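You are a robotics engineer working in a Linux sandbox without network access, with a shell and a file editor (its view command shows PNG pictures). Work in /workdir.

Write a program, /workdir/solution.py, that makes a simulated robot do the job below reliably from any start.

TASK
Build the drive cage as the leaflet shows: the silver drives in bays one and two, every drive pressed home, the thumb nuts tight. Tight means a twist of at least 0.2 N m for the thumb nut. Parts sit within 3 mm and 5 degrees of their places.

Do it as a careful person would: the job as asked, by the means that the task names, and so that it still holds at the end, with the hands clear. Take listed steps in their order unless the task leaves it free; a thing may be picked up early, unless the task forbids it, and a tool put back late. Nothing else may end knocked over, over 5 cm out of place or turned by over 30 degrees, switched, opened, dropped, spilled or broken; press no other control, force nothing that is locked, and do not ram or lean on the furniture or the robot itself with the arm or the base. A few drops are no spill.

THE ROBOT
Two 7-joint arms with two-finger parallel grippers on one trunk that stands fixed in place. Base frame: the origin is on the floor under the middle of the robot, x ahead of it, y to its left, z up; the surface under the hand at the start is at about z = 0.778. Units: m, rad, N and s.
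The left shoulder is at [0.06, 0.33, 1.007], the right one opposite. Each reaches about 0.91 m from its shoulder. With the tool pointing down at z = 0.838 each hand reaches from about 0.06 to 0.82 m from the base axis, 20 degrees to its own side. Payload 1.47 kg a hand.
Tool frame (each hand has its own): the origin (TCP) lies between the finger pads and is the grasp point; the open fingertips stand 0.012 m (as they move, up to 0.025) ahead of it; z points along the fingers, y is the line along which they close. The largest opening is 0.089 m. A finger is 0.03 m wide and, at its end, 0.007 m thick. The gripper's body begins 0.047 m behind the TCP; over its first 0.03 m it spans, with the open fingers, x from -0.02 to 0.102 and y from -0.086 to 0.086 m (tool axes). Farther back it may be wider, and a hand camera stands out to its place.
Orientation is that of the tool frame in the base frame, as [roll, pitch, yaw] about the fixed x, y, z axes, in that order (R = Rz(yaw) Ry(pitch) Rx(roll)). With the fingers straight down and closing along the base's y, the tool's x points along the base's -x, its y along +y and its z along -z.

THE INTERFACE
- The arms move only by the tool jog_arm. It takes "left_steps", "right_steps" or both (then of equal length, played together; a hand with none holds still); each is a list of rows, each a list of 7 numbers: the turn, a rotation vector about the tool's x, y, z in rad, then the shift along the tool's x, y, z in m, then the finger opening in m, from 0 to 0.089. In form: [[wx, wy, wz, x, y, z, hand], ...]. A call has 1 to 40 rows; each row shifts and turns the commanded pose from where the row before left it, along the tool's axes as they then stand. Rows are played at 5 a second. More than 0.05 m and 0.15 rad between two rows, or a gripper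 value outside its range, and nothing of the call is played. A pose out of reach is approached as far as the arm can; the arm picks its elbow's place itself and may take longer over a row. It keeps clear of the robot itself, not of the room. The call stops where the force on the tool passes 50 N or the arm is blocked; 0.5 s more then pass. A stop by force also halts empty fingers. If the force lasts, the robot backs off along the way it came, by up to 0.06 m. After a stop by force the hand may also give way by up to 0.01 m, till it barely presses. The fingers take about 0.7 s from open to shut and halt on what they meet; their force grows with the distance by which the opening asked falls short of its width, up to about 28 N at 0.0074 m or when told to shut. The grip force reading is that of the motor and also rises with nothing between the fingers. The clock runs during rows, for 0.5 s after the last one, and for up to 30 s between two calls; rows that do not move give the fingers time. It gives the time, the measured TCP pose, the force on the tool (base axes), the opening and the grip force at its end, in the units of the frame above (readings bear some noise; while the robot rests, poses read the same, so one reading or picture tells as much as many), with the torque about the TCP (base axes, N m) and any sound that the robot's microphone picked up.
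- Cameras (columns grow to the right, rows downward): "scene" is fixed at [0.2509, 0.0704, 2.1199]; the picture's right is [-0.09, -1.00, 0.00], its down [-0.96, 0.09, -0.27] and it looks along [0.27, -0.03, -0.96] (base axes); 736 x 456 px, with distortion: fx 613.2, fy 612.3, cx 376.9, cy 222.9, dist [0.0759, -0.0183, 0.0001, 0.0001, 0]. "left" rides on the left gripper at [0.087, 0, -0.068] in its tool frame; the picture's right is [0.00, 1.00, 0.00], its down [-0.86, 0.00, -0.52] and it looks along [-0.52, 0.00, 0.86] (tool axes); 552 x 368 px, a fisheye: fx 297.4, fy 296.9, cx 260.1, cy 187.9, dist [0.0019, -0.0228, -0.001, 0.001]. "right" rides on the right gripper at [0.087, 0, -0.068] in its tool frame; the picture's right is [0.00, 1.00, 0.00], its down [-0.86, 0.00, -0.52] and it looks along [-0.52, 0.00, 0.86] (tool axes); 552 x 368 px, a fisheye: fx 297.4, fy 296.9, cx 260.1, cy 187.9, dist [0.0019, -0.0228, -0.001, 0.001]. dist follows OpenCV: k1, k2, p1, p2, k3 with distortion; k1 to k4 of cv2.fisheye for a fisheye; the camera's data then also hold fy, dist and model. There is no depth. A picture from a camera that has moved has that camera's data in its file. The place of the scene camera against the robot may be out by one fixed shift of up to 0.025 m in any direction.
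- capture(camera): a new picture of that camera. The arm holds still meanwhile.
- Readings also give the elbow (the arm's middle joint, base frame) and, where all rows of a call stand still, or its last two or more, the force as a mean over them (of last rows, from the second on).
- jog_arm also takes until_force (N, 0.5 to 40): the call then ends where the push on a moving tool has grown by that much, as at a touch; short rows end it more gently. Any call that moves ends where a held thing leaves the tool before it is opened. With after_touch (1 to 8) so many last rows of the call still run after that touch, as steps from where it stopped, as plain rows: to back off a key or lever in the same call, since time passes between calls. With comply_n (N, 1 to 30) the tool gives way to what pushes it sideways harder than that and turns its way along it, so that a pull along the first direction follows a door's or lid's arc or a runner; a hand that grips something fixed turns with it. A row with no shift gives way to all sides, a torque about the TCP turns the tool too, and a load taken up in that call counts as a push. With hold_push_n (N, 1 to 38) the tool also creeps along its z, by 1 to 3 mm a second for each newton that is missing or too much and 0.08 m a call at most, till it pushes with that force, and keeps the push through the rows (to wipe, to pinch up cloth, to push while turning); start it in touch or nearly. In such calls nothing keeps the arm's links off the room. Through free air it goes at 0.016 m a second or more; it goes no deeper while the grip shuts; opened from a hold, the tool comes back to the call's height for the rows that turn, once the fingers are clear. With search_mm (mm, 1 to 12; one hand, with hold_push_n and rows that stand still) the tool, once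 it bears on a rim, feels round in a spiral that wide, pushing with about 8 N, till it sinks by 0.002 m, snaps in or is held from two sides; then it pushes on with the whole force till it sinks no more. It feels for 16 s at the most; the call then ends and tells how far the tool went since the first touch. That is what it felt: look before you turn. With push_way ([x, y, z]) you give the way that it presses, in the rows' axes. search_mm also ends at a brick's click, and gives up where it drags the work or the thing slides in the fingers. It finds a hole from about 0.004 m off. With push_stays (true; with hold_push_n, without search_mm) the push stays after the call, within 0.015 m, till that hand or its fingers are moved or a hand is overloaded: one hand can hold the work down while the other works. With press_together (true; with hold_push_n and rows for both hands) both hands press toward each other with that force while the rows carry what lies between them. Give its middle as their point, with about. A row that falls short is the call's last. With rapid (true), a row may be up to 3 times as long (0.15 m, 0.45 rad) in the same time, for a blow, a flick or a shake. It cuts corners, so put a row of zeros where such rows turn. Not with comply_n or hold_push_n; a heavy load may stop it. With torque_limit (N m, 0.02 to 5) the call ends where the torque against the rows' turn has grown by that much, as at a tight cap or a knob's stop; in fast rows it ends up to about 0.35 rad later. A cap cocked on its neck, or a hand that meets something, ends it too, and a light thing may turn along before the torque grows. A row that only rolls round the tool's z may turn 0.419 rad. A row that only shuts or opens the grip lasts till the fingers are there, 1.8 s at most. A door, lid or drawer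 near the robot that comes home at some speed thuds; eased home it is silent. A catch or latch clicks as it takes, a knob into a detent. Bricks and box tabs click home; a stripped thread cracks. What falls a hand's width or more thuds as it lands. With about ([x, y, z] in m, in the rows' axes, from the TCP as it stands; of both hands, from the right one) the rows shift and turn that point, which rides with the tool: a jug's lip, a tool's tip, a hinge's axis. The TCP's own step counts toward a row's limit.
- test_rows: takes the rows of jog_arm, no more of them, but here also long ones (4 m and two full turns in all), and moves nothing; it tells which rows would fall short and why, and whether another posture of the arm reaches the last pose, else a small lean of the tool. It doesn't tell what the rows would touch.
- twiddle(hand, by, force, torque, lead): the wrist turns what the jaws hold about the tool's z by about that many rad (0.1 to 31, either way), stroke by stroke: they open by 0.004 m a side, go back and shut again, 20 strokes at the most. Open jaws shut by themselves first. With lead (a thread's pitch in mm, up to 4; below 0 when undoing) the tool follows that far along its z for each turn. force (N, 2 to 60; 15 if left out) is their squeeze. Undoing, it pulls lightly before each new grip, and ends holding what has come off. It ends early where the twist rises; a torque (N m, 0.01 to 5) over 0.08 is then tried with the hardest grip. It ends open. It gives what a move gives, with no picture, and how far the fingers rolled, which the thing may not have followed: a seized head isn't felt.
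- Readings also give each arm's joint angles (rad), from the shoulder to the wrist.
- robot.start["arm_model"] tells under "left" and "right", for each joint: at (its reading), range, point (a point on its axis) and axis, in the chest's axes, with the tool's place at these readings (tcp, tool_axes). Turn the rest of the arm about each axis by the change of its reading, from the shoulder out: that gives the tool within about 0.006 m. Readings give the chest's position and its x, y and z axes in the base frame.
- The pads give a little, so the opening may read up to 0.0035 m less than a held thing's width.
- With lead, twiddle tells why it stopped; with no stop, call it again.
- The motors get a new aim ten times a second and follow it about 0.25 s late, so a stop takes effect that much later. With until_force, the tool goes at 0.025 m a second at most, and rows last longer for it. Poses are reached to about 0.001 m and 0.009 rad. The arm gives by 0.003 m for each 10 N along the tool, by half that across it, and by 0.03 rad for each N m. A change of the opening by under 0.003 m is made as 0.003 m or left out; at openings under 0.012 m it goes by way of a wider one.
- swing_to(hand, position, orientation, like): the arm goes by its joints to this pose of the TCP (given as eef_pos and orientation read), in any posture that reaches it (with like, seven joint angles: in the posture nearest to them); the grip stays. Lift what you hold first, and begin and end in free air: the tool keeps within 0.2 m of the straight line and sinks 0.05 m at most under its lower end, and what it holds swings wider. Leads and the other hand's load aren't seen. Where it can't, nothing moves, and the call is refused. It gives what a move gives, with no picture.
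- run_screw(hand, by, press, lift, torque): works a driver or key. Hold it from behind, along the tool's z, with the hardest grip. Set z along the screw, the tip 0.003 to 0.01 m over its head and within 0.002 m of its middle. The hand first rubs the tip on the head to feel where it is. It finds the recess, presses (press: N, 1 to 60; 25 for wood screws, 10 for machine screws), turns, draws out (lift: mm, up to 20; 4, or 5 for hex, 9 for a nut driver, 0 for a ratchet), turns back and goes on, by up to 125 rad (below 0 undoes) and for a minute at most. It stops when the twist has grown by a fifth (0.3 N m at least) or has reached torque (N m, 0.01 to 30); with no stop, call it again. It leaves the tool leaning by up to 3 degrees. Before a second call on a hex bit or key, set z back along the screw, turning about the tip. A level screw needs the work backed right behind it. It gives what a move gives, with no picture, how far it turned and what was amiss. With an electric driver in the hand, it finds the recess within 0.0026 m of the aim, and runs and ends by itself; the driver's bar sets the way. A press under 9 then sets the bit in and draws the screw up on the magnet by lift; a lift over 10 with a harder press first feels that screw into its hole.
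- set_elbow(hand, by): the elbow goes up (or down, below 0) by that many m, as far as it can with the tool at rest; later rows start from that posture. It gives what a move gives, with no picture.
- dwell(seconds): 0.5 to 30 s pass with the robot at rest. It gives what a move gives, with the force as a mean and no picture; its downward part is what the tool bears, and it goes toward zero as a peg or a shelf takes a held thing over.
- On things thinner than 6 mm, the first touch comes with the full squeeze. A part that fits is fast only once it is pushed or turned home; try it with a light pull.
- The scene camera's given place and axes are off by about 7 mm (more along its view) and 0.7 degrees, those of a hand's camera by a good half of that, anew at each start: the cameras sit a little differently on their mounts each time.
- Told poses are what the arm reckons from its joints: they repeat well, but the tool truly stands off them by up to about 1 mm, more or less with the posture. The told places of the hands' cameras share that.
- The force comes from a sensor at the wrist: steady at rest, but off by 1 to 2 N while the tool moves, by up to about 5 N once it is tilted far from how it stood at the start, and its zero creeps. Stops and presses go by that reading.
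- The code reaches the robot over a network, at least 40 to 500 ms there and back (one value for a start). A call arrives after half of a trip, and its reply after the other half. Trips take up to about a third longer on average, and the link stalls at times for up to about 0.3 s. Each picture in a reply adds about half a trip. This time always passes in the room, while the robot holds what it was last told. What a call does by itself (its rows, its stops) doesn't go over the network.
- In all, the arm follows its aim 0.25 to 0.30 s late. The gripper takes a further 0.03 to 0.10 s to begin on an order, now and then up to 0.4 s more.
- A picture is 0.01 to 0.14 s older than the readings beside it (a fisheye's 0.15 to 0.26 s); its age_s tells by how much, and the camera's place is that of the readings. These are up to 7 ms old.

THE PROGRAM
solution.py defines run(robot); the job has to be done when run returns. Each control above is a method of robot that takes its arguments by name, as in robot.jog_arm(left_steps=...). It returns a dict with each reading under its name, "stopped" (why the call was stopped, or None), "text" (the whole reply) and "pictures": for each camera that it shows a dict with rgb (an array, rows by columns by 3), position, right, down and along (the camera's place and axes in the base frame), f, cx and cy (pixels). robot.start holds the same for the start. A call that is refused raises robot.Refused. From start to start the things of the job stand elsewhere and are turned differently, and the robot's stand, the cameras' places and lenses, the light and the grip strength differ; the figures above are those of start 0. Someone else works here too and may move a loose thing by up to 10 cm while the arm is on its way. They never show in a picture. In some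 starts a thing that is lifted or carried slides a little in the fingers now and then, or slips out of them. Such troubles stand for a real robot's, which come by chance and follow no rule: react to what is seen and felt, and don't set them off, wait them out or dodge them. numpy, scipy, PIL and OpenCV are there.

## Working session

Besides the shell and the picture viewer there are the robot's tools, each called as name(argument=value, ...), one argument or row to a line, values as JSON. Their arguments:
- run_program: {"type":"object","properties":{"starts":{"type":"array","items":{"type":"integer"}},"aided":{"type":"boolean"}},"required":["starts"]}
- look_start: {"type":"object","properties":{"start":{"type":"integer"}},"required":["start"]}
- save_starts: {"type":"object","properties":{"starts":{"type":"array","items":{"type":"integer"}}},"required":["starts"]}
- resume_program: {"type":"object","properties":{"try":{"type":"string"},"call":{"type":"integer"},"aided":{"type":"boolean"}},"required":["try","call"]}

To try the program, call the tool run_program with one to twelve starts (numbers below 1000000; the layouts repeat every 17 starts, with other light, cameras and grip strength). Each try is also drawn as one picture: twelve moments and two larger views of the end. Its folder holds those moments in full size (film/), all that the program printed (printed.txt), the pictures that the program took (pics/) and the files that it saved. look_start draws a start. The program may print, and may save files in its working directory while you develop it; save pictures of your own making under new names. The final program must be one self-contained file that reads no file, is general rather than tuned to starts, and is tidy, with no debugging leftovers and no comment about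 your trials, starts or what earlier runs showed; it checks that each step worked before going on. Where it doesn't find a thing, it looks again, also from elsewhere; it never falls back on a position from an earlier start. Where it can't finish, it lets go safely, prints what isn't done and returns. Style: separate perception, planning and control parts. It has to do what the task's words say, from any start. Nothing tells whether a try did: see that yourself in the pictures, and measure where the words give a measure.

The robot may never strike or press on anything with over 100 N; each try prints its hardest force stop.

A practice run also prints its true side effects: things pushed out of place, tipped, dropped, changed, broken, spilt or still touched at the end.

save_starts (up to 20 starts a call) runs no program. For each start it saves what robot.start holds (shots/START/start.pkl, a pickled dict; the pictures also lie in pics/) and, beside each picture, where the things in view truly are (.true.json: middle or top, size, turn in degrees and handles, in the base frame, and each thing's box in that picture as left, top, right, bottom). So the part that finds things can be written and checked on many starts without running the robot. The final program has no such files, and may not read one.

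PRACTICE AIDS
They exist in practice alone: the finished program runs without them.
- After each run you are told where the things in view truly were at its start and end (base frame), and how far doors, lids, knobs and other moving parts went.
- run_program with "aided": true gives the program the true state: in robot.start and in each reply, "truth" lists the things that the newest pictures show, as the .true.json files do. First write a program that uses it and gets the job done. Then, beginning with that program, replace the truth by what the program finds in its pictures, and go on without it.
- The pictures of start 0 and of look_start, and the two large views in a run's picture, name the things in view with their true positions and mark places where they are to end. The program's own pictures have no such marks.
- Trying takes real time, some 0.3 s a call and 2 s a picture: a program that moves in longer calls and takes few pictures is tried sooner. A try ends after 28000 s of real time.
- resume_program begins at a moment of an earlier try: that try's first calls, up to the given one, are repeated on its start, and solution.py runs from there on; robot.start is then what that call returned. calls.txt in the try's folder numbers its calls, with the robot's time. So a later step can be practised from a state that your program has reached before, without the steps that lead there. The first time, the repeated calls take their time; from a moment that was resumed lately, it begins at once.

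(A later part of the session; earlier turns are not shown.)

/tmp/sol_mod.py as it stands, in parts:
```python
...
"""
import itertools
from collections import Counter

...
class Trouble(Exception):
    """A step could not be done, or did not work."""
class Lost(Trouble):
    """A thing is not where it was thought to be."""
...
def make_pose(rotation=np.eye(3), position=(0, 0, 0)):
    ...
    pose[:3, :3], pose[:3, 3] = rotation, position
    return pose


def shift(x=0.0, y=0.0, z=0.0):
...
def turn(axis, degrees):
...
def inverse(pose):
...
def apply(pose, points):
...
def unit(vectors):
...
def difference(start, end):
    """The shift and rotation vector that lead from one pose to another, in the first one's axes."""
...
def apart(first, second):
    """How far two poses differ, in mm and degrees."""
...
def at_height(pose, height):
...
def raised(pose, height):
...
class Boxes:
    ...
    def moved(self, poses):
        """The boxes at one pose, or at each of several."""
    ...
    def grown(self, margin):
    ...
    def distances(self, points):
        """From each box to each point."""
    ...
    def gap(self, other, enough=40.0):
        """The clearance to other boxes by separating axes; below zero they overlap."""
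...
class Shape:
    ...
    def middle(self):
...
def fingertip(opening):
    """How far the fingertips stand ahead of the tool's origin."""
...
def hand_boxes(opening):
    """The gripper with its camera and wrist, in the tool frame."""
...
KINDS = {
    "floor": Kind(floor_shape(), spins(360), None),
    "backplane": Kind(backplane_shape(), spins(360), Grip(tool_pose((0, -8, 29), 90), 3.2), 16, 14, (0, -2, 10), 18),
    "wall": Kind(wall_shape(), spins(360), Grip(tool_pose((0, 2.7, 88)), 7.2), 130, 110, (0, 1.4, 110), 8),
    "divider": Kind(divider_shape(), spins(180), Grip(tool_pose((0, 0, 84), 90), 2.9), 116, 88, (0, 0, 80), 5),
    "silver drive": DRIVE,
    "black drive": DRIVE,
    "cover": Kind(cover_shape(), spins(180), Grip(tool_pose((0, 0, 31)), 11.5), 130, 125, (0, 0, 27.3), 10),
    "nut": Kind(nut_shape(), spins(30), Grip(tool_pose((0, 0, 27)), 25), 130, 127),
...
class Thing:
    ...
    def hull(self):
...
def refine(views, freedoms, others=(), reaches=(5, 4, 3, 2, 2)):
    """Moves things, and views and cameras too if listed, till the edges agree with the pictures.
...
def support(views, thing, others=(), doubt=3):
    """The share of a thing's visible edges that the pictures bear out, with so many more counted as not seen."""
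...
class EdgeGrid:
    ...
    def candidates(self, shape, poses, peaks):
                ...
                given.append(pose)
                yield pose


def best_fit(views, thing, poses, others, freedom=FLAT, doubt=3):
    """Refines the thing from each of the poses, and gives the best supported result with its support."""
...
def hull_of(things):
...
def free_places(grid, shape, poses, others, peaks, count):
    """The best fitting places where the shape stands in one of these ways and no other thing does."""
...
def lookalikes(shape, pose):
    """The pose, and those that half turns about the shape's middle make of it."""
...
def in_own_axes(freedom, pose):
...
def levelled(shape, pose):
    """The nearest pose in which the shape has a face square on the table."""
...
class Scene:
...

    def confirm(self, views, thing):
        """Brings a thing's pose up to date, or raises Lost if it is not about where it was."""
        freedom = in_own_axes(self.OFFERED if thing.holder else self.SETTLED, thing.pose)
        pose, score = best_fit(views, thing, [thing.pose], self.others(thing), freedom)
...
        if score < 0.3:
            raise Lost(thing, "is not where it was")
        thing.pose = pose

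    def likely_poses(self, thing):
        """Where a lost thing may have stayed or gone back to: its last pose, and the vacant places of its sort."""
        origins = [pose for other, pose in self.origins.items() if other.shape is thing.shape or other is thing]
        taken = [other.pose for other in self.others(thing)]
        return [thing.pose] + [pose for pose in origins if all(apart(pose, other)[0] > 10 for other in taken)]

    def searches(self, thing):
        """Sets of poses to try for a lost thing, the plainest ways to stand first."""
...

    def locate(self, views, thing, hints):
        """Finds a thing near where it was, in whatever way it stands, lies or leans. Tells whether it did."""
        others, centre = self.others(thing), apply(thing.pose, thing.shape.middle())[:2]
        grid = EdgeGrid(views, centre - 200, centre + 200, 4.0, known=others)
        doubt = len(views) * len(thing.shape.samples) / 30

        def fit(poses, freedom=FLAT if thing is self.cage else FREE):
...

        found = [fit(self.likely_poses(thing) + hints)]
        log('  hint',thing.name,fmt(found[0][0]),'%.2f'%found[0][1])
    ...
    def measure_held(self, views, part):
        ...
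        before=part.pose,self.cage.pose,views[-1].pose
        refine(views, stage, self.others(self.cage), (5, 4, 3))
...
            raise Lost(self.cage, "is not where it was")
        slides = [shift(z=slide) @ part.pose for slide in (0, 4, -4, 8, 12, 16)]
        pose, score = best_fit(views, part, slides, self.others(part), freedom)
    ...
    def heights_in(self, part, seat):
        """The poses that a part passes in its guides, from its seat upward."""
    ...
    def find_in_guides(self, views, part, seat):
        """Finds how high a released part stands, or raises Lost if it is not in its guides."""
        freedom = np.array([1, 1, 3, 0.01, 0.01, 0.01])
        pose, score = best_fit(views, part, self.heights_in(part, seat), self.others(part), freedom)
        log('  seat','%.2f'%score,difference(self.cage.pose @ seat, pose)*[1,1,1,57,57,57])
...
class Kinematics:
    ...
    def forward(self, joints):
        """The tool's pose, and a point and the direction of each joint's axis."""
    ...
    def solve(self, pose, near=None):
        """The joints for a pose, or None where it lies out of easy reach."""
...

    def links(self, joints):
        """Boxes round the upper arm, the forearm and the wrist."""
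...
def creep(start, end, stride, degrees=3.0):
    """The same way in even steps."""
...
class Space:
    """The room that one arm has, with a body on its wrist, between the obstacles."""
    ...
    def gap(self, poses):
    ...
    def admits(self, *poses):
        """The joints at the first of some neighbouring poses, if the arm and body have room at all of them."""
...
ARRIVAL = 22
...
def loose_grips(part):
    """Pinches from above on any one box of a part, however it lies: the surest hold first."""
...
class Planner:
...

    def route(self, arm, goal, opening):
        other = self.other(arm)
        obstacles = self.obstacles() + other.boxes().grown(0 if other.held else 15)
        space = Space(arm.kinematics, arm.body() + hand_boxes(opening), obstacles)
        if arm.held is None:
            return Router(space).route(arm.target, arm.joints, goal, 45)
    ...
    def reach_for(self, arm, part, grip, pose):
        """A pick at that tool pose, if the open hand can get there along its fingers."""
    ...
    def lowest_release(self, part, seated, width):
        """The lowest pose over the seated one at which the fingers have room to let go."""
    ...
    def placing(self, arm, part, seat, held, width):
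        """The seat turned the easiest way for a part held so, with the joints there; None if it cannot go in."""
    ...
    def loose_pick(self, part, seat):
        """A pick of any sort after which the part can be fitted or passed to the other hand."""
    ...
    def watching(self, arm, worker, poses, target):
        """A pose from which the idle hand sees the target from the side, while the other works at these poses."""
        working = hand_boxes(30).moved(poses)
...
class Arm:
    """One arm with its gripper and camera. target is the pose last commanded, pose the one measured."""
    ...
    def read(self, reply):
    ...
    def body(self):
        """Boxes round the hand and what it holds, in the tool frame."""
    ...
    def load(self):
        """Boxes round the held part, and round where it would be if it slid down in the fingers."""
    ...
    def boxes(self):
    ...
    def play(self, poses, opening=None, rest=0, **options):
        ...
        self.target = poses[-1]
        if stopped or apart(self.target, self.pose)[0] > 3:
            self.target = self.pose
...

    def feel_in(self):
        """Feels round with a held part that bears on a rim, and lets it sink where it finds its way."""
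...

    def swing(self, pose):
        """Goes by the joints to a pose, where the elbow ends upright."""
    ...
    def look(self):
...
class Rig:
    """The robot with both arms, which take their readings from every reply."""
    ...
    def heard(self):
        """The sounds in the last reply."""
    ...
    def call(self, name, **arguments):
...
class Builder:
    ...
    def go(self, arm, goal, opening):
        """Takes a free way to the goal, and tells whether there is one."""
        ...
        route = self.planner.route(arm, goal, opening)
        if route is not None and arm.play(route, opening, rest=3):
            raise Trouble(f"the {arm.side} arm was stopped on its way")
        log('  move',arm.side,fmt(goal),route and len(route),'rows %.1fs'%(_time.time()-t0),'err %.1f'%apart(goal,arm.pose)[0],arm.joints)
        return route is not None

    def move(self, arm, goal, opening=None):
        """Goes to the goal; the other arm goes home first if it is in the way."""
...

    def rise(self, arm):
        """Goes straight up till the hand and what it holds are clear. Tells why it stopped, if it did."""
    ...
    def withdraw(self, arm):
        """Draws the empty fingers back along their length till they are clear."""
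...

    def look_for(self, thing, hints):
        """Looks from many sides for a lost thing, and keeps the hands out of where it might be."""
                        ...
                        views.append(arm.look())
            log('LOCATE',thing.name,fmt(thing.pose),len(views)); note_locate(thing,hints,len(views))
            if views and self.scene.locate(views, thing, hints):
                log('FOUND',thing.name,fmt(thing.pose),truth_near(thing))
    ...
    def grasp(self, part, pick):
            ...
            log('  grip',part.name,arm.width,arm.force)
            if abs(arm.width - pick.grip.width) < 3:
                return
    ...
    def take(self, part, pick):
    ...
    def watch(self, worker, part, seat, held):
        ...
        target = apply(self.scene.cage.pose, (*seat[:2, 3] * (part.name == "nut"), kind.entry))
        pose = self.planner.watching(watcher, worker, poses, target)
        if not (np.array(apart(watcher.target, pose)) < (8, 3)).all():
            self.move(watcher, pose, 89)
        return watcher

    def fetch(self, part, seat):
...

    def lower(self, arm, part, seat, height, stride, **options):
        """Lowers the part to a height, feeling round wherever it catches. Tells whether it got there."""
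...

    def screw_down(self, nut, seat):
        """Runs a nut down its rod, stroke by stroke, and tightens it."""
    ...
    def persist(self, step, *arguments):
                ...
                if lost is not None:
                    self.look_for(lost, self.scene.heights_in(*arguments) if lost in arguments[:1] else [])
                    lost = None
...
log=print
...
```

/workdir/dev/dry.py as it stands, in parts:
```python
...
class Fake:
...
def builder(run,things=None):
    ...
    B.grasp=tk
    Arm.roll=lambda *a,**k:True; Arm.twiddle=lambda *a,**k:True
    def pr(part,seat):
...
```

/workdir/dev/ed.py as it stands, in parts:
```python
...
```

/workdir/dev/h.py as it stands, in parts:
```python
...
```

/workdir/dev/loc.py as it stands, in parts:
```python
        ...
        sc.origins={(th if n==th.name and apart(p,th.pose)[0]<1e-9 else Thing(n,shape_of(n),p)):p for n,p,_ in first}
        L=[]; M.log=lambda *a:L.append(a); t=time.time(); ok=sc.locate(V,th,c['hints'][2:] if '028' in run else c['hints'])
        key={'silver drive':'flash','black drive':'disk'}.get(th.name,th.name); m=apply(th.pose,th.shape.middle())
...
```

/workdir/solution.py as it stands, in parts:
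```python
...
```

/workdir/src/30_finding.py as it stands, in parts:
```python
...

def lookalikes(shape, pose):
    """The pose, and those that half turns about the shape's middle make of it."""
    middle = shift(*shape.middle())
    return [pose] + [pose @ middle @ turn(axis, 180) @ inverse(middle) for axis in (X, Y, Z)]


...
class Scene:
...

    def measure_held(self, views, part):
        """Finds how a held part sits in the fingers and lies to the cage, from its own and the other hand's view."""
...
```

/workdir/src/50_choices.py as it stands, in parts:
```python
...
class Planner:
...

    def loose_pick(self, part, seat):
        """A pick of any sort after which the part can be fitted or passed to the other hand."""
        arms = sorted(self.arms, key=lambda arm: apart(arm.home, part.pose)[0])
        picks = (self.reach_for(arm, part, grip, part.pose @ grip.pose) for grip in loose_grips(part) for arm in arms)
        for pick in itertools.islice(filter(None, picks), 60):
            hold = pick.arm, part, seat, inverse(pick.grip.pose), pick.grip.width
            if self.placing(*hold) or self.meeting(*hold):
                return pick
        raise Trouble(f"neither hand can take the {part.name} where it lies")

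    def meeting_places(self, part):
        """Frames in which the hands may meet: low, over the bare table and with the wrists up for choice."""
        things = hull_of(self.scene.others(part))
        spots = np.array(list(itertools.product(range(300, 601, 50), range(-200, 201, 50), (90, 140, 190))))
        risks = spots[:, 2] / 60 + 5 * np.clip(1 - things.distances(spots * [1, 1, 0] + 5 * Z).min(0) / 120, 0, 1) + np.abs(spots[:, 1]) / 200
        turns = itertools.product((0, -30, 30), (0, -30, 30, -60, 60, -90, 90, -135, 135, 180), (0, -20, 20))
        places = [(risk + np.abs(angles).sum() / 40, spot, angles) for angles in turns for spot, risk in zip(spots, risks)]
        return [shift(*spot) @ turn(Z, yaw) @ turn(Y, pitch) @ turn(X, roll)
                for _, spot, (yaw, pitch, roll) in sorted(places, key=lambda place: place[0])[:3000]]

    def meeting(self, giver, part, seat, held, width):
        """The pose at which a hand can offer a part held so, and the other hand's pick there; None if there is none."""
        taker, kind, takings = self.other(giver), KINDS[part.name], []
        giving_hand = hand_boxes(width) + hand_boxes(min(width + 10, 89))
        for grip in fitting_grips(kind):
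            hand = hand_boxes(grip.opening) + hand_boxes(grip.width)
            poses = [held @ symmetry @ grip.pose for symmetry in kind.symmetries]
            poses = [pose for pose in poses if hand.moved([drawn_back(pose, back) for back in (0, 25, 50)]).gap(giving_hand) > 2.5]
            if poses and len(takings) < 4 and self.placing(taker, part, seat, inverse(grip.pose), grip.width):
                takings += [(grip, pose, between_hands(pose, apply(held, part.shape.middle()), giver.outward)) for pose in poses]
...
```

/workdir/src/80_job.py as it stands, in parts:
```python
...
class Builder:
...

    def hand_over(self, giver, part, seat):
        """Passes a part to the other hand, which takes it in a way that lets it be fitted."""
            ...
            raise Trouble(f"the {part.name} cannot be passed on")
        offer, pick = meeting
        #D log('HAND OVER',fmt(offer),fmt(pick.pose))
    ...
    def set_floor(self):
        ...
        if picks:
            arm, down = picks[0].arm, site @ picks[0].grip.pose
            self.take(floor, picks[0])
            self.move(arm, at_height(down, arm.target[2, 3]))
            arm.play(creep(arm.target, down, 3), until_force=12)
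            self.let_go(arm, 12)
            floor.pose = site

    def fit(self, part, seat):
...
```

```bash
cd /workdir && python3 - <<'EOF'
import sys; sys.path.insert(0,'dev')
from ed import *
sub(10,'(0, 0, 27.3), 10)','(0, 0, 29.5), 10)')
# kinematics
sub(40,'''    def links(self, joints):''','''    def elbow_lean(self, joints):
        """How far the elbow stands beside the upright plane through the shoulder and the wrist."""
        points = self.forward(joints)[1]
        return abs((points[3] - points[1]) @ unit(np.cross(Z, points[5] - points[1])))

    def links(self, joints):''')
sub(50,'''    def route(self, arm, goal, opening):
        other = self.other(arm)
        obstacles = self.obstacles() + other.boxes().grown(0 if other.held else 15)
        space = Space(arm.kinematics, arm.body() + hand_boxes(opening), obstacles)
''','''    def space(self, arm, opening):
        other = self.other(arm)
        obstacles = self.obstacles() + other.boxes().grown(0 if other.held else 15)
        return Space(arm.kinematics, arm.body() + hand_boxes(opening), obstacles)

    def can_untwist(self, arm):
        """Whether there is room to swing the joints to their upright posture for the present pose."""
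        kinematics, space = arm.kinematics, self.space(arm, arm.opening)
        upright = kinematics.solve(arm.target)
        return upright is not None and all(
            (space.body.moved(kinematics.forward(joints)[0]) + kinematics.links(joints)).gap(space.obstacles) > 30
            for joints in np.linspace(arm.joints, upright, 12))

    def route(self, arm, goal, opening):
        space = self.space(arm, opening)
''')
sub(50,'''        """A pose from which the idle hand sees the target from the side, while the other works at these poses."""''','''        """Poses from which the idle hand sees the target from the side, while the other works at these poses."""''')
sub(50,'''                return pose
        raise Trouble("there is no room for the second hand to watch")
''','''                yield pose
''')
# scene
swap(30,'    def confirm(','    def likely_poses','''    def confirm(self, views, thing):
        """Brings a thing's pose up to date, or raises Lost if it is not about where it was."""
        freedom = in_own_axes(self.OFFERED if thing.holder else self.SETTLED, thing.pose)
        pose, score = best_fit(views, thing, [thing.pose], self.others(thing), freedom)
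        if thing is self.cage and score < 0.45:
            offsets = itertools.product(range(-12, 13, 6), range(-12, 13, 6), (-4, 0, 4))
            poses = [thing.pose @ shift(x, y) @ turn(Z, yaw) for x, y, yaw in offsets]
            pose, score = best_fit(views, thing, poses, self.others(thing), freedom)
        #D log('  confirm',thing.name,'%.2f'%score,difference(thing.pose,pose)*[1,1,1,57,57,57])
        if score < 0.3:
            raise Lost(thing, "is not where it was")
        thing.pose = pose

''')
sub(30,'''    def locate(self, views, thing, hints):
        """Finds a thing near where it was, in whatever way it stands, lies or leans. Tells whether it did."""
        others, centre = self.others(thing), apply(thing.pose, thing.shape.middle())[:2]
''','''    def locate(self, views, thing, seat):
        """Finds a thing near where it was, in whatever way it stands, lies or leans. Tells whether it did."""
        others, centre = self.others(thing), apply(thing.pose, thing.shape.middle())[:2]
        if thing is self.cage:
            others = [other for other in others if hull_of([other]).gap(thing.hull()) > 0]
        else:
            with contextlib.suppress(Lost):
                self.confirm(views, self.cage)
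''')
sub(30,"found = [fit(self.likely_poses(thing) + hints)]","found = [fit(self.likely_poses(thing) + ([] if seat is None else self.heights_in(thing, seat)))]")
sub(0,"import itertools\n","import contextlib\nimport itertools\n")
sub(30,'''        refine(views, stage, self.others(self.cage), (5, 4, 3))
        if support(views, self.cage, self.others(self.cage)) < 0.25:
            raise Lost(self.cage, "is not where it was")
''','''        self.confirm(views, self.cage)
        refine(views, stage, self.others(self.cage), (4, 3, 3))
''')
sub(30,'''        freedom = np.array([1, 1, 3, 0.01, 0.01, 0.01])
''','''        self.confirm(views, self.cage)
        freedom = np.array([1, 1, 3, 0.01, 0.01, 0.01])
''')
# control
swap(60,'    def feel_in(','    def swing(','''    def follow(self, route, opening):
        """Plays a route in stretches, and raises the elbow wherever it has strayed. Tells why it stopped, if it did."""
        length = 14 if self.held is None else 36
        for stretch in np.array_split(route, -(-len(route) // length)):
            stopped = self.play(stretch, opening, rest=3 * np.array_equal(stretch[-1], route[-1]))
            if stopped:
                return stopped
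            if self.kinematics.elbow_lean(self.joints) > 45:
                #D log('  elbow',self.side,'%.0f'%self.kinematics.elbow_lean(self.joints),self.joints)
                self.rig.call("set_elbow", hand=self.side, by=0.15)
        return None

    def feel_in(self, reach):
        """Feels round with a part that bears on a rim, and lets it sink where it finds its way."""
        self.play([], rest=40, hold_push_n=6, search_mm=reach, push_way=(-self.pose[2, :3]).tolist())
        self.target = self.pose

''')
sub(60,'''        if stopped or apart(self.target, self.pose)[0] > 3:''','''        if stopped or apart(self.target, self.pose)[0] > 6:''')
# job
sub(80,'''        if route is not None and arm.play(route, opening, rest=3):
            raise Trouble(f"the {arm.side} arm was stopped on its way")
''','''        if route is not None and arm.follow(route, opening):
            raise Trouble(f"the {arm.side} arm was stopped on its way")
        if abs(arm.joints[2]) > 1 and arm.held is None and self.planner.can_untwist(arm):
            #D log('  untwist',arm.side,arm.joints)
            with contextlib.suppress(Trouble):
                arm.swing(arm.target)
            arm.play([], rest=3)
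''')
sub(80,'def look_for(self, thing, hints):','def look_for(self, thing, seat):')
sub(80,'note_locate(thing,hints,len(views))','note_locate(thing,seat,len(views))')
sub(80,'self.scene.locate(views, thing, hints)','self.scene.locate(views, thing, seat)')
sub(80,"self.look_for(lost, self.scene.heights_in(*arguments) if lost in arguments[:1] else [])","self.look_for(lost, arguments[1] if lost in arguments[:1] else None)")
sub(80,"if abs(arm.width - pick.grip.width) < 3:","if -3.5 < arm.width - pick.grip.width < 6:")
sub(80,'''        pose = self.planner.watching(watcher, worker, poses, target)
        if not (np.array(apart(watcher.target, pose)) < (8, 3)).all():
            self.move(watcher, pose, 89)
        return watcher
''','''        for pose in itertools.islice(self.planner.watching(watcher, worker, poses, target), 8):
            if (np.array(apart(watcher.target, pose)) < (8, 3)).all() or self.reach(watcher, pose, 89):
                return watcher
        raise Trouble("there is no room for the second hand to watch")
''')
swap(80,'    def move(','    def rise(','''    def reach(self, arm, goal, opening):
        """The same, but the other arm goes home if it is in the way."""
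        other = self.planner.other(arm)
        return self.go(arm, goal, opening) or (other.held is None and self.go(other, other.home, other.opening)
                                               and self.go(arm, goal, opening))

    def move(self, arm, goal, opening=None):
        if not self.reach(arm, goal, arm.opening if opening is None else opening):
            raise Trouble(f"the {arm.side} hand finds no free way")

''')
swap(80,'    def lower(','    def screw_down(','''    def lower(self, arm, part, height, stride, **options):
        """Lowers the held part toward a height. Tells why it stopped, if it did."""
        stopped = arm.play(creep(arm.target, raised(arm.target, height - self.height_of(arm, part)), stride), **options)
        #D log('  lower',part.name,'%.1f'%self.height_of(arm,part),'%.1f'%height,arm.force,bool(stopped))
        return stopped

    def enter(self, arm, part):
        """Lowers the lined-up part till its guides have it, feeling round where it catches. Tells whether they have."""
        engaged = KINDS[part.name].engaged
        for _ in range(3):
            if self.lower(arm, part, engaged - 2, 2, until_force=5) and self.height_of(arm, part) > engaged:
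                arm.feel_in(3)
                #D log('  search','%.1f'%self.height_of(arm,part))
            if self.height_of(arm, part) < engaged + 0.5:
                return True
            if self.height_of(arm, part) > KINDS[part.name].entry - 3:
                break
        return False

    def insert(self, arm, part, seat):
        kind = KINDS[part.name]
        self.move(arm, self.tool_for(part, seat, kind.entry + ARRIVAL))
        for _ in range(3):
            self.line_up(arm, part, seat)
            if self.enter(arm, part):
                break
            self.lower(arm, part, kind.entry + 4, 3, until_force=8)
        else:
            raise Trouble(f"the {part.name} does not go in")
        seated = raised(arm.target, seat[2, 3] - self.height_of(arm, part))
        release = seat[2, 3] + (self.planner.lowest_release(part, seated, arm.width) - seated)[2, 3]
        if part.name != "nut":
            self.lower(arm, part, release, 4, until_force=8, comply_n=2)
        arm.target = arm.pose
        self.let_go(arm)
        self.scene.find_in_guides([arm.look(), self.planner.other(arm).look()], part, seat)

    def press(self, part, seat):
        """Presses a part home with the shut fingers, and feels that it sits at its height.

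        One that stands proud is rubbed till it sinks; so is the cover, which may hang on one rod unnoticed.
        """
        kind, standing = KINDS[part.name], max((inverse(self.scene.cage.pose @ seat) @ part.pose)[2, 3], 0)
        point = apply(self.scene.cage.pose @ seat, kind.press) + fingertip(0) * Z
        arm, over = self.planner.upright(point + (standing + 12) * Z, 0, part)
        self.move(arm, over, 0)
        touched = arm.play(creep(over, at_height(over, point[2] - 5), 2.5), until_force=3)
        #D log('  touch','%.1f'%(arm.pose[2,3]-point[2]),arm.force,self.rig.heard())
        for attempt in range(3 if touched else 0):
            if attempt:
                arm.feel_in(2)
            arm.play([], rest=10, hold_push_n=kind.force)
            #D log('  press','%.1f'%(arm.pose[2,3]-point[2]),arm.force,self.rig.heard())
            if arm.pose[2, 3] < point[2] + 2 and (attempt or part.name != "cover"):
                break
        height, arm.target = arm.pose[2, 3] - point[2], arm.pose
        self.withdraw(arm)
        if not touched or abs(height) > 2.8:
            raise Lost(part, "does not sit at its height")

''')
s=open('dev/loc.py').read().replace("c['hints'][2:] if '028' in run else c['hints']","c['hints'] if not isinstance(c['hints'],list) else None"); open('dev/loc.py','w').write(s)
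s=open('dev/dry.py').read().replace("Arm.roll=lambda","Arm.swing=lambda *a:0; Rig.call=lambda *a,**k:0; Arm.roll=lambda"); open('dev/dry.py','w').write(s)
EOF
python3 dev/dry.py '[35]' | cut -c1-250; grep -h "  held" runs/032_start*/log.txt | awk -F'[][]' '{print $4}' | awk '{print int($1*10), int($2*10)}' | sort | awk '{a[$1]++; b[$2]++} END {for(i=0;i<10;i++) print i/10, a[i], b[i]}'; grep -h "confirm floor" runs/032_start*/log.txt | awk '{print int($5*10)}' | sort | uniq -c | tr '\n' ' '
```

```text
runs/025_start3 ok 27 s cpu 927 s robot [('(612.0,-55.8,0.0) yaw 90.8 tilt 0.0', '->', '(420.0,0.0,0.0) yaw -90.0 tilt 0.0')] rrrlllllllllllrrrrr 0 []
runs/025_start5 ok 27 s cpu 954 s robot [('(446.2,100.5,0.0) yaw 170.8 tilt 0.0', '->', '(360.0,135.0,0.0) yaw -90.0 tilt 0.0')] lrrllllllllllllllrr 0 []
0  
0.1  
0.2  
0.3 2 
0.4 5 
0.5 55 100
0.6 89 49
0.7 11 13
0.8  
0.9  
      1 1      13 4      33 5      27 6       7 7       2 8 
```

```bash
cd /workdir && python3 - <<'EOF'
import sys; sys.path.insert(0,'dev')
from ed import *
sub(30,'''        pose, score = best_fit(views, thing, [thing.pose], self.others(thing), freedom)
        if thing is self.cage and score < 0.45:''','''        doubt = 25 if thing is self.cage else 3
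        pose, score = best_fit(views, thing, [thing.pose], self.others(thing), freedom, doubt)
        if thing is self.cage and score < 0.4:''')
sub(30,'''            pose, score = best_fit(views, thing, poses, self.others(thing), freedom)
        #D log('  confirm''','''            pose, score = best_fit(views, thing, poses, self.others(thing), freedom, doubt)
        #D log('  confirm''')
EOF
cat > /tmp/t.py <<'EOF'
import sys; sys.path.insert(0,'/workdir/dev')
from h import *
M.log=print
run='runs/028_start0'; R=load(run); c=R['locates'][-1]; B=restore(run); sc=B.scene; th=sc.things[c['index']]
V,_,_=state(R,*c['ns']); sc.locate(V,th,None); print(fmt(th.pose))
for t in sc.others(th):
    g=t.hull().gap(th.hull(),80)
    if g<80: print(t.name,fmt(t.pose),round(g,1))
G=loose_grips(th); print(len(G)); 
for g in G[:4]: print(g.width,g.opening,fmt(th.pose@g.pose))
P=[(g,a) for g in G for a in B.arms if B.planner.reach_for(a,th,g,th.pose@g.pose)]; print(len(P))
for g,a in P[:5]: print(a.side,g.width,g.opening,fmt(th.pose@g.pose))
sheet([overlay(v,[th],sc.others(th),2,pad=60) for v in V[:11:2]],width=1200)
EOF
python3 /tmp/t.py | tail -22
```

```text
  hint divider (543.6,131.8,50.4) yaw 88.6 tilt 1.0 0.07
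  search 216 (517.1,180.4,5.7) yaw -142.2 tilt 91.9 0.22
  search 2256 (543.0,131.5,49.6) yaw 89.9 tilt 0.3 0.00
  search 4608 (513.0,177.3,19.3) yaw -163.0 tilt 89.9 0.39
  search 8820 (558.7,150.6,33.9) yaw 21.6 tilt 115.9 0.30
(513.0,177.3,19.3) yaw -163.0 tilt 89.9
divider rack (590.3,245.2,0.0) yaw 90.0 tilt 0.0 -0.4
floor (421.6,91.9,-0.1) yaw -90.2 tilt 0.0 1.4
620
80.0 89 (513.1,135.5,30.3) yaw 17.4 tilt 176.8
80.0 89 (513.1,135.5,30.3) yaw -162.6 tilt 176.8
80.0 89 (513.1,135.5,30.3) yaw 17.4 tilt 176.8
80.0 89 (513.1,135.5,30.3) yaw -162.6 tilt 176.8
64
left 80.0 89 (516.9,136.7,30.0) yaw 17.3 tilt 168.2
right 80.0 89 (516.9,136.7,30.0) yaw 17.3 tilt 168.2
left 80.0 89 (516.9,136.7,30.0) yaw 17.3 tilt 168.2
right 80.0 89 (516.9,136.7,30.0) yaw 17.3 tilt 168.2
left 80.0 89 (516.6,136.6,30.9) yaw 17.3 tilt 168.2
```

View /tmp/a.png

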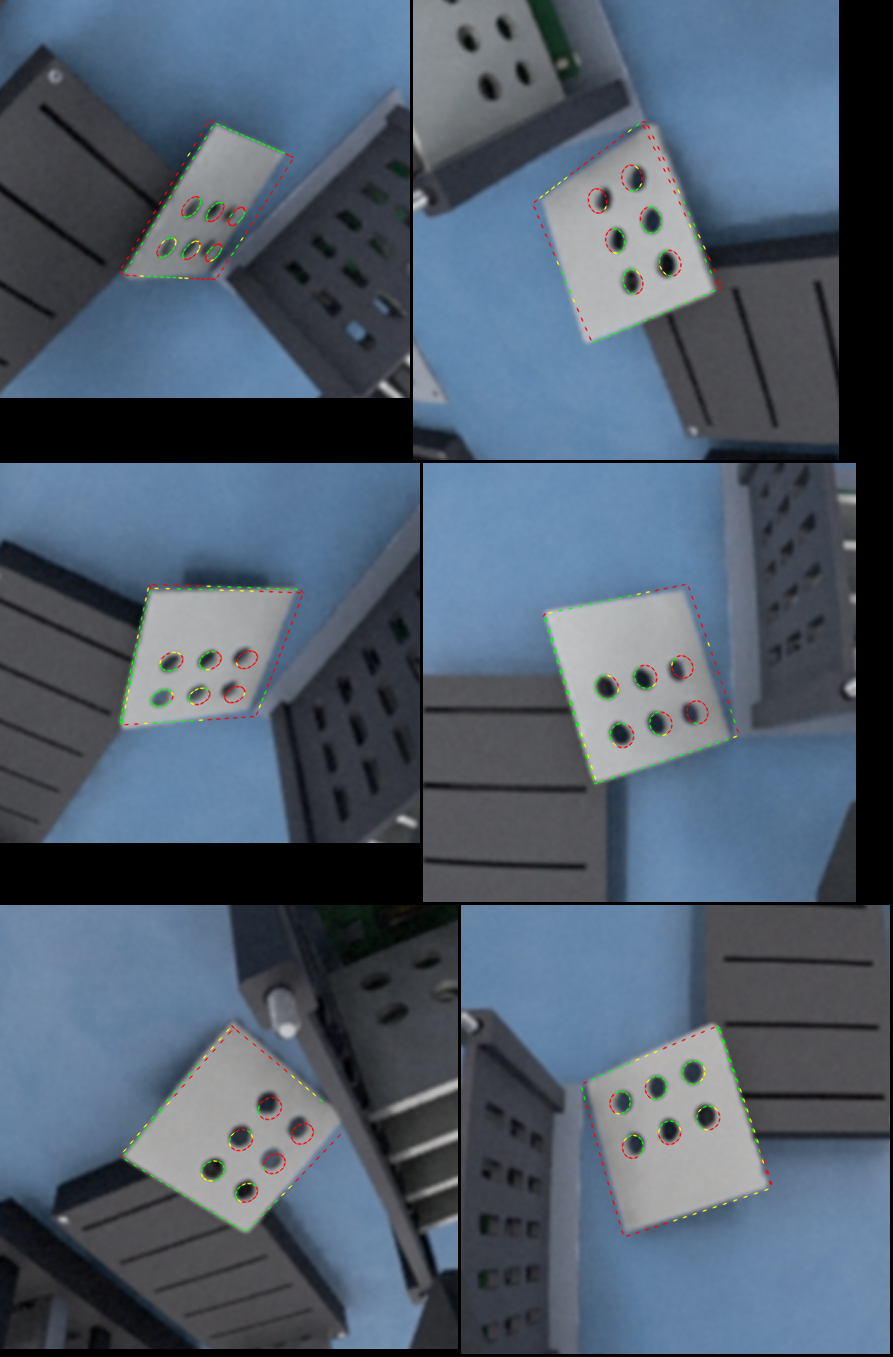

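```bash
cd /workdir && python3 - <<'EOF'
import sys; sys.path.insert(0,'dev')
from ed import *
sub(30,'''def lookalikes(shape, pose):
    """The pose, and those that half turns about the shape's middle make of it."""
    middle = shift(*shape.middle())
    return [pose] + [pose @ middle @ turn(axis, 180) @ inverse(middle) for axis in (X, Y, Z)]
''','''def turned_in_place(shape, pose, angles):
    """The poses that turns about each axis through the shape's middle make of a pose."""
    middle = shift(*shape.middle())
    return [pose @ middle @ turn(axis, angle) @ inverse(middle) for axis in (X, Y, Z) for angle in angles]
''')
swap(30,'        found = [fit(self.likely_poses','    def measure_held','''        def polish(pose, score):
            while score > 0.12 and thing is not self.cage:
                better, better_score = fit(turned_in_place(thing.shape, pose, (-12, -5, 5, 12, 180)))
                if better_score < score + 0.005:
                    break
                pose, score = better, better_score
            return pose, score

        found = [polish(*fit(self.likely_poses(thing) + ([] if seat is None else self.heights_in(thing, seat))))]
        #D log('  hint',thing.name,fmt(found[0][0]),'%.2f'%found[0][1])
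        for poses in self.searches(thing):
            if max(score for _, score in found) > 0.5:
                break
            found.append(polish(*fit(free_places(grid, thing.shape, poses, others, 2, 10))))
            #D log('  search',len(poses),fmt(found[-1][0]),'%.2f'%found[-1][1])
        pose, score = max(found, key=lambda result: result[1])
        level = levelled(thing.shape, pose)
        level, level_score = fit([level], in_own_axes(FLAT, level))
        if score > 0.3:
            thing.pose = level if level_score > score - 0.03 else pose
        return score > 0.3

''')
swap(50,'    def loose_pick(','    def meeting_places','''    def loose_pick(self, part, seat):
        """A pick of any sort: for choice one after which the part can be fitted or passed to the other hand."""
        arms = sorted(self.arms, key=lambda arm: apart(arm.home, part.pose)[0])
        picks = (self.reach_for(arm, part, grip, part.pose @ grip.pose) for grip in loose_grips(part) for arm in arms)
        tried = []
        for pick in itertools.islice(filter(None, picks), 80):
            hold = pick.arm, part, seat, inverse(pick.grip.pose), pick.grip.width
            if self.placing(*hold) or self.meeting(*hold):
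                return pick
            tried.append(pick)
        if not tried:
            raise Trouble(f"neither hand can take the {part.name} where it lies")
        return tried[0]

    def resting_place(self, arm, part):
        """The tool's pose that leaves the held part on the bare table, face down and with room all round."""
        level, things = levelled(part.shape, arm.pose @ part.pose), hull_of(self.scene.others(part))
        level = shift(*-apply(level, part.shape.middle())[:2]) @ level
        spots = np.array(list(itertools.product(range(280, 601, 20), range(-360, 401, 20), [5])))
        costs = (np.linalg.norm(spots[:, :2] - arm.pose[:2, 3], axis=1) + np.linalg.norm(spots[:, :2] - (450, 0), axis=1)
                 + 10 * np.maximum(140 - things.distances(spots).min(0), 0))
        space = Space(arm.kinematics, arm.body(), self.obstacles(part) + self.at_home[self.other(arm)])
        for spot, yaw in itertools.product(spots[np.argsort(costs)[:150]], (0, -45, 45, -90, 90)):
            pose = shift(*spot[:2]) @ turn(Z, yaw) @ level @ inverse(part.pose)
            if space.admits(raised(pose, 45)) is not None and space.joints(pose) is not None:
                return pose
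        raise Trouble(f"there is no room to put the {part.name} down")

''')
swap(80,'    def hand_over(','        offer, pick = meeting','''    def put_down(self, arm, pose):
        """Sets the held part on the table, with the tool about at that pose."""
        self.move(arm, raised(pose, 45))
        arm.play(creep(arm.target, raised(pose, -4), 3), until_force=6)
        self.let_go(arm, 12)

    def hand_over(self, giver, part, seat):
        """Passes a part to the other hand so that it can be fitted, or else lays it down to be taken afresh."""
        meeting = self.planner.meeting(giver, part, seat, part.pose, giver.width)
        if meeting is None:
            self.put_down(giver, self.planner.resting_place(giver, part))
            raise Lost(part, "had to be put down")
''')
sub(80,'''            arm, down = picks[0].arm, site @ picks[0].grip.pose
            self.take(floor, picks[0])
            self.move(arm, at_height(down, arm.target[2, 3]))
            arm.play(creep(arm.target, down, 3), until_force=12)
            self.let_go(arm, 12)
            floor.pose = site
''','''            self.take(floor, picks[0])
            self.put_down(picks[0].arm, site @ picks[0].grip.pose)
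            floor.pose = site
''')
EOF
cat >> /tmp/t.py <<'EOF'
t=time.time()
for a in B.arms: a.pose=a.target=a.home; a.joints=a.kinematics.solve(a.home)
try: B.fit(th,LEAFLET[B.done][1])
except Trouble as e: print(e)
print(time.time()-t)
EOF
python3 /tmp/t.py | grep -v move | cut -c1-150| tail -32
```

```text
  hint divider (543.6,131.8,50.4) yaw 88.6 tilt 1.0 0.07
  search 216 (514.4,178.1,17.5) yaw 15.5 tilt 89.6 0.56
(514.4,178.1,17.5) yaw 15.5 tilt 89.6
divider rack (590.3,245.2,0.0) yaw 90.0 tilt 0.0 0.0
floor (421.6,91.9,-0.1) yaw -90.2 tilt 0.0 1.0
600
80.0 89 (516.3,137.0,27.2) yaw 16.2 tilt 175.3
80.0 89 (516.3,137.0,27.2) yaw -163.8 tilt 175.3
80.0 89 (516.3,137.0,27.2) yaw 16.2 tilt 175.3
80.0 89 (516.3,137.0,27.2) yaw -163.8 tilt 175.3
64
left 80.0 89 (527.0,140.2,32.4) yaw 16.2 tilt 175.3
right 80.0 89 (527.0,140.2,32.4) yaw 16.2 tilt 175.3
left 80.0 89 (527.0,140.2,32.4) yaw 16.2 tilt 175.3
right 80.0 89 (527.0,140.2,32.4) yaw 16.2 tilt 175.3
left 80.0 89 (520.1,138.1,26.3) yaw 16.1 tilt 160.3
PART divider left (527.0,140.2,32.4) yaw 16.2 tilt 175.3 80.0 89 False
  at [ 0.  0. -0.] False
  grip divider 80.0 [0. 0. 0.]
the divider had to be put down
3.2690367698669434
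```

```bash
cd /workdir; ls; wc -l src/*.py; cat dev/build.py; cat dev/ev.sh; cat dev/drop.py; cat dev/rec.py
```

```text
dev
pics
runs
shots
solution.py
src
start0
   171 src/00_geometry.py
   282 src/10_models.py
   311 src/20_perception.py
   287 src/30_finding.py
   255 src/40_planning.py
   310 src/50_choices.py
   135 src/60_control.py
   348 src/80_job.py
  2099 total
import glob,sys,re
def source(debug=False):
    s=''.join(open(f).read() for f in sorted(glob.glob('/workdir/src/*.py')))
    return re.sub(r'(?m)^( *)#D (.*\n)', r'\1\2' if debug else '', s)
if __name__=='__main__':
    s=source(len(sys.argv)>1)
    for extra in sys.argv[1:]: s+='\n\n'+open(extra).read()
    open('/workdir/solution.py','w').write(s); compile(s,'solution.py','exec'); print(len(s.splitlines()),'lines')
#!/bin/bash
# events of runs: dev/ev.sh 028 [starts]
p=$1; shift
for r in $( [ $# -gt 0 ] && for s in "$@"; do echo runs/${p}_start$s; done || ls -d runs/${p}_start*); do echo "== $r $(tail -1 $r/log.txt)"
grep -E "TEST DROP|TROUBLE|FOUND|HAND OVER|STOP|  search |  hint |True$|heard: [^s]" $r/log.txt | grep -v "enter .*True$" | sed -E 's/ yaw / y/g; s/ tilt / t/g; s/\.[0-9]\b//g; s/array//g; s/[ ]+/ /g; s/ [0-9]+s\]/]/; s/.(middle|truth).,//g' | uniq -f1 | cut -c1-170; done
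# test of the recovery: lets parts fall on purpose somewhere on their carry
_rng=np.random.default_rng(int.from_bytes(_os.urandom(4),'little')); DROPPED=set()
CHANCE={'floor':0.1,'backplane':0.2,'wall':0.2,'divider':0.3,'silver drive':0.3,'black drive':0.3,'cover':0.4,'nut':0.4}
_play=Arm.play
def play(self,poses,opening=None,rest=0,**o):
    poses=list(poses)
    if self.held is not None and len(poses)>12 and not o and id(self.held) not in DROPPED:
        DROPPED.add(id(self.held))
        if _rng.random()<CHANCE[self.held.name]:
            k=int(_rng.integers(1,len(poses)-2)); log('TEST DROP',self.held.name,k,len(poses),fmt(poses[k]@self.held.pose))
            if k>36: _play(self,poses[:k-30]); poses=poses[k-30:]; k=30
            ps=[self.target,*poses[:k+3]]; ch=[difference(a,b) for a,b in zip(ps,ps[1:])]
            rows=[[*c[3:].tolist(),*(c[:3]/1000).tolist(),0.0 if i<k else (self.width+7)/1000] for i,c in enumerate(ch)]
            self.rig.call('jog_arm',**{self.side+'_steps':rows}); self.target=self.pose; self.opening=min(self.width,89)
            raise Lost(self.part_with(),'was let fall as a test')
    return _play(self,poses,opening,rest,**o)
Arm.play=play
import pickle as _pickle, time as _time, os as _os
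np.set_printoptions(precision=1,suppress=True,linewidth=200)
LOG=open('log.txt','w'); REC={'shots':[]}; NCALL=[0]; NOW=[0]; T0=_time.time(); BUILDER=[]
def log(*a): print(f'[{NCALL[0]} {NOW[0]:.0f}s]',*[np.array2string(x,precision=2) if isinstance(x,np.ndarray) and np.abs(x).max()<1 and len(x)==2 else x for x in a],file=LOG,flush=True)
def fmt(p): return f'({p[0,3]:.1f},{p[1,3]:.1f},{p[2,3]:.1f}) yaw {yaw_of(p):.1f} tilt {tilt_of(p):.1f}'
_call=Rig.call
def call(self,name,**a):
    NCALL[0]+=1
    r=_call(self,name,**a); NOW[0]=r.get('t',NOW[0]); self.reply=r
    for l in r['text'].splitlines():
        if 'heard' in l: log('    ',l[:80])
    if r.get('stopped') and 'as much as was asked' not in r['stopped']: log('     STOP',r['stopped'][:110])
    if name=='capture':
        B=BUILDER[-1] if BUILDER else None
        REC['shots'].append(dict(n=NCALL[0],side=a['camera'],tools={k:m.pose for k,m in self.arms.items()},widths={k:m.width for k,m in self.arms.items()},joints={k:m.joints for k,m in self.arms.items()},mounts={k:m.camera and m.camera.pose for k,m in self.arms.items()},truth=r.get('truth'),
            things=B and B.scene and [(t.name,t.pose,t.holder) for t in B.scene.things],fitted=B and B.scene and list(getattr(B.scene,'fitted',[]))))
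        _pickle.dump(REC,open('rec.pkl','wb'))
    return r
Rig.call=call
def truth_near(thing):
    key={'floor':'floor','wall':'wall','silver drive':'flash','black drive':'disk','nut':'nut'}.get(thing.name,thing.name)
    m=apply(thing.pose,thing.shape.middle()); T=[(np.array(t['centre'])*1e3-778*Z,t['yaw'],t['tilt']) for s in REC['shots'][-12:] for t in s['truth'] or [] if key in t['name']]
    return 'middle',m,'truth',min(T,key=lambda t:np.linalg.norm(t[0]-m),default=None)
def note_locate(thing,hints,count):
    REC.setdefault('locates',[]).append(dict(index=BUILDER[-1].scene.things.index(thing),hints=hints,ns=[s['n'] for s in REC['shots'][len(REC['shots'])-count:]])); _pickle.dump(REC,open('rec.pkl','wb'))
_init=Builder.__init__
def init(self,robot): _init(self,robot); BUILDER.append(self)
Builder.__init__=init
_run=run
def run(robot):
    log('env',_os.cpu_count(),_os.environ.get('OMP_NUM_THREADS'),_os.environ.get('OPENBLAS_NUM_THREADS'))
    try: _run(robot)
    except Exception:
        import traceback; log(traceback.format_exc()); print('EXC',traceback.format_exc().splitlines()[-1])
    log('real %.0f cpu %.0f'%(_time.time()-T0,_time.process_time()))
```

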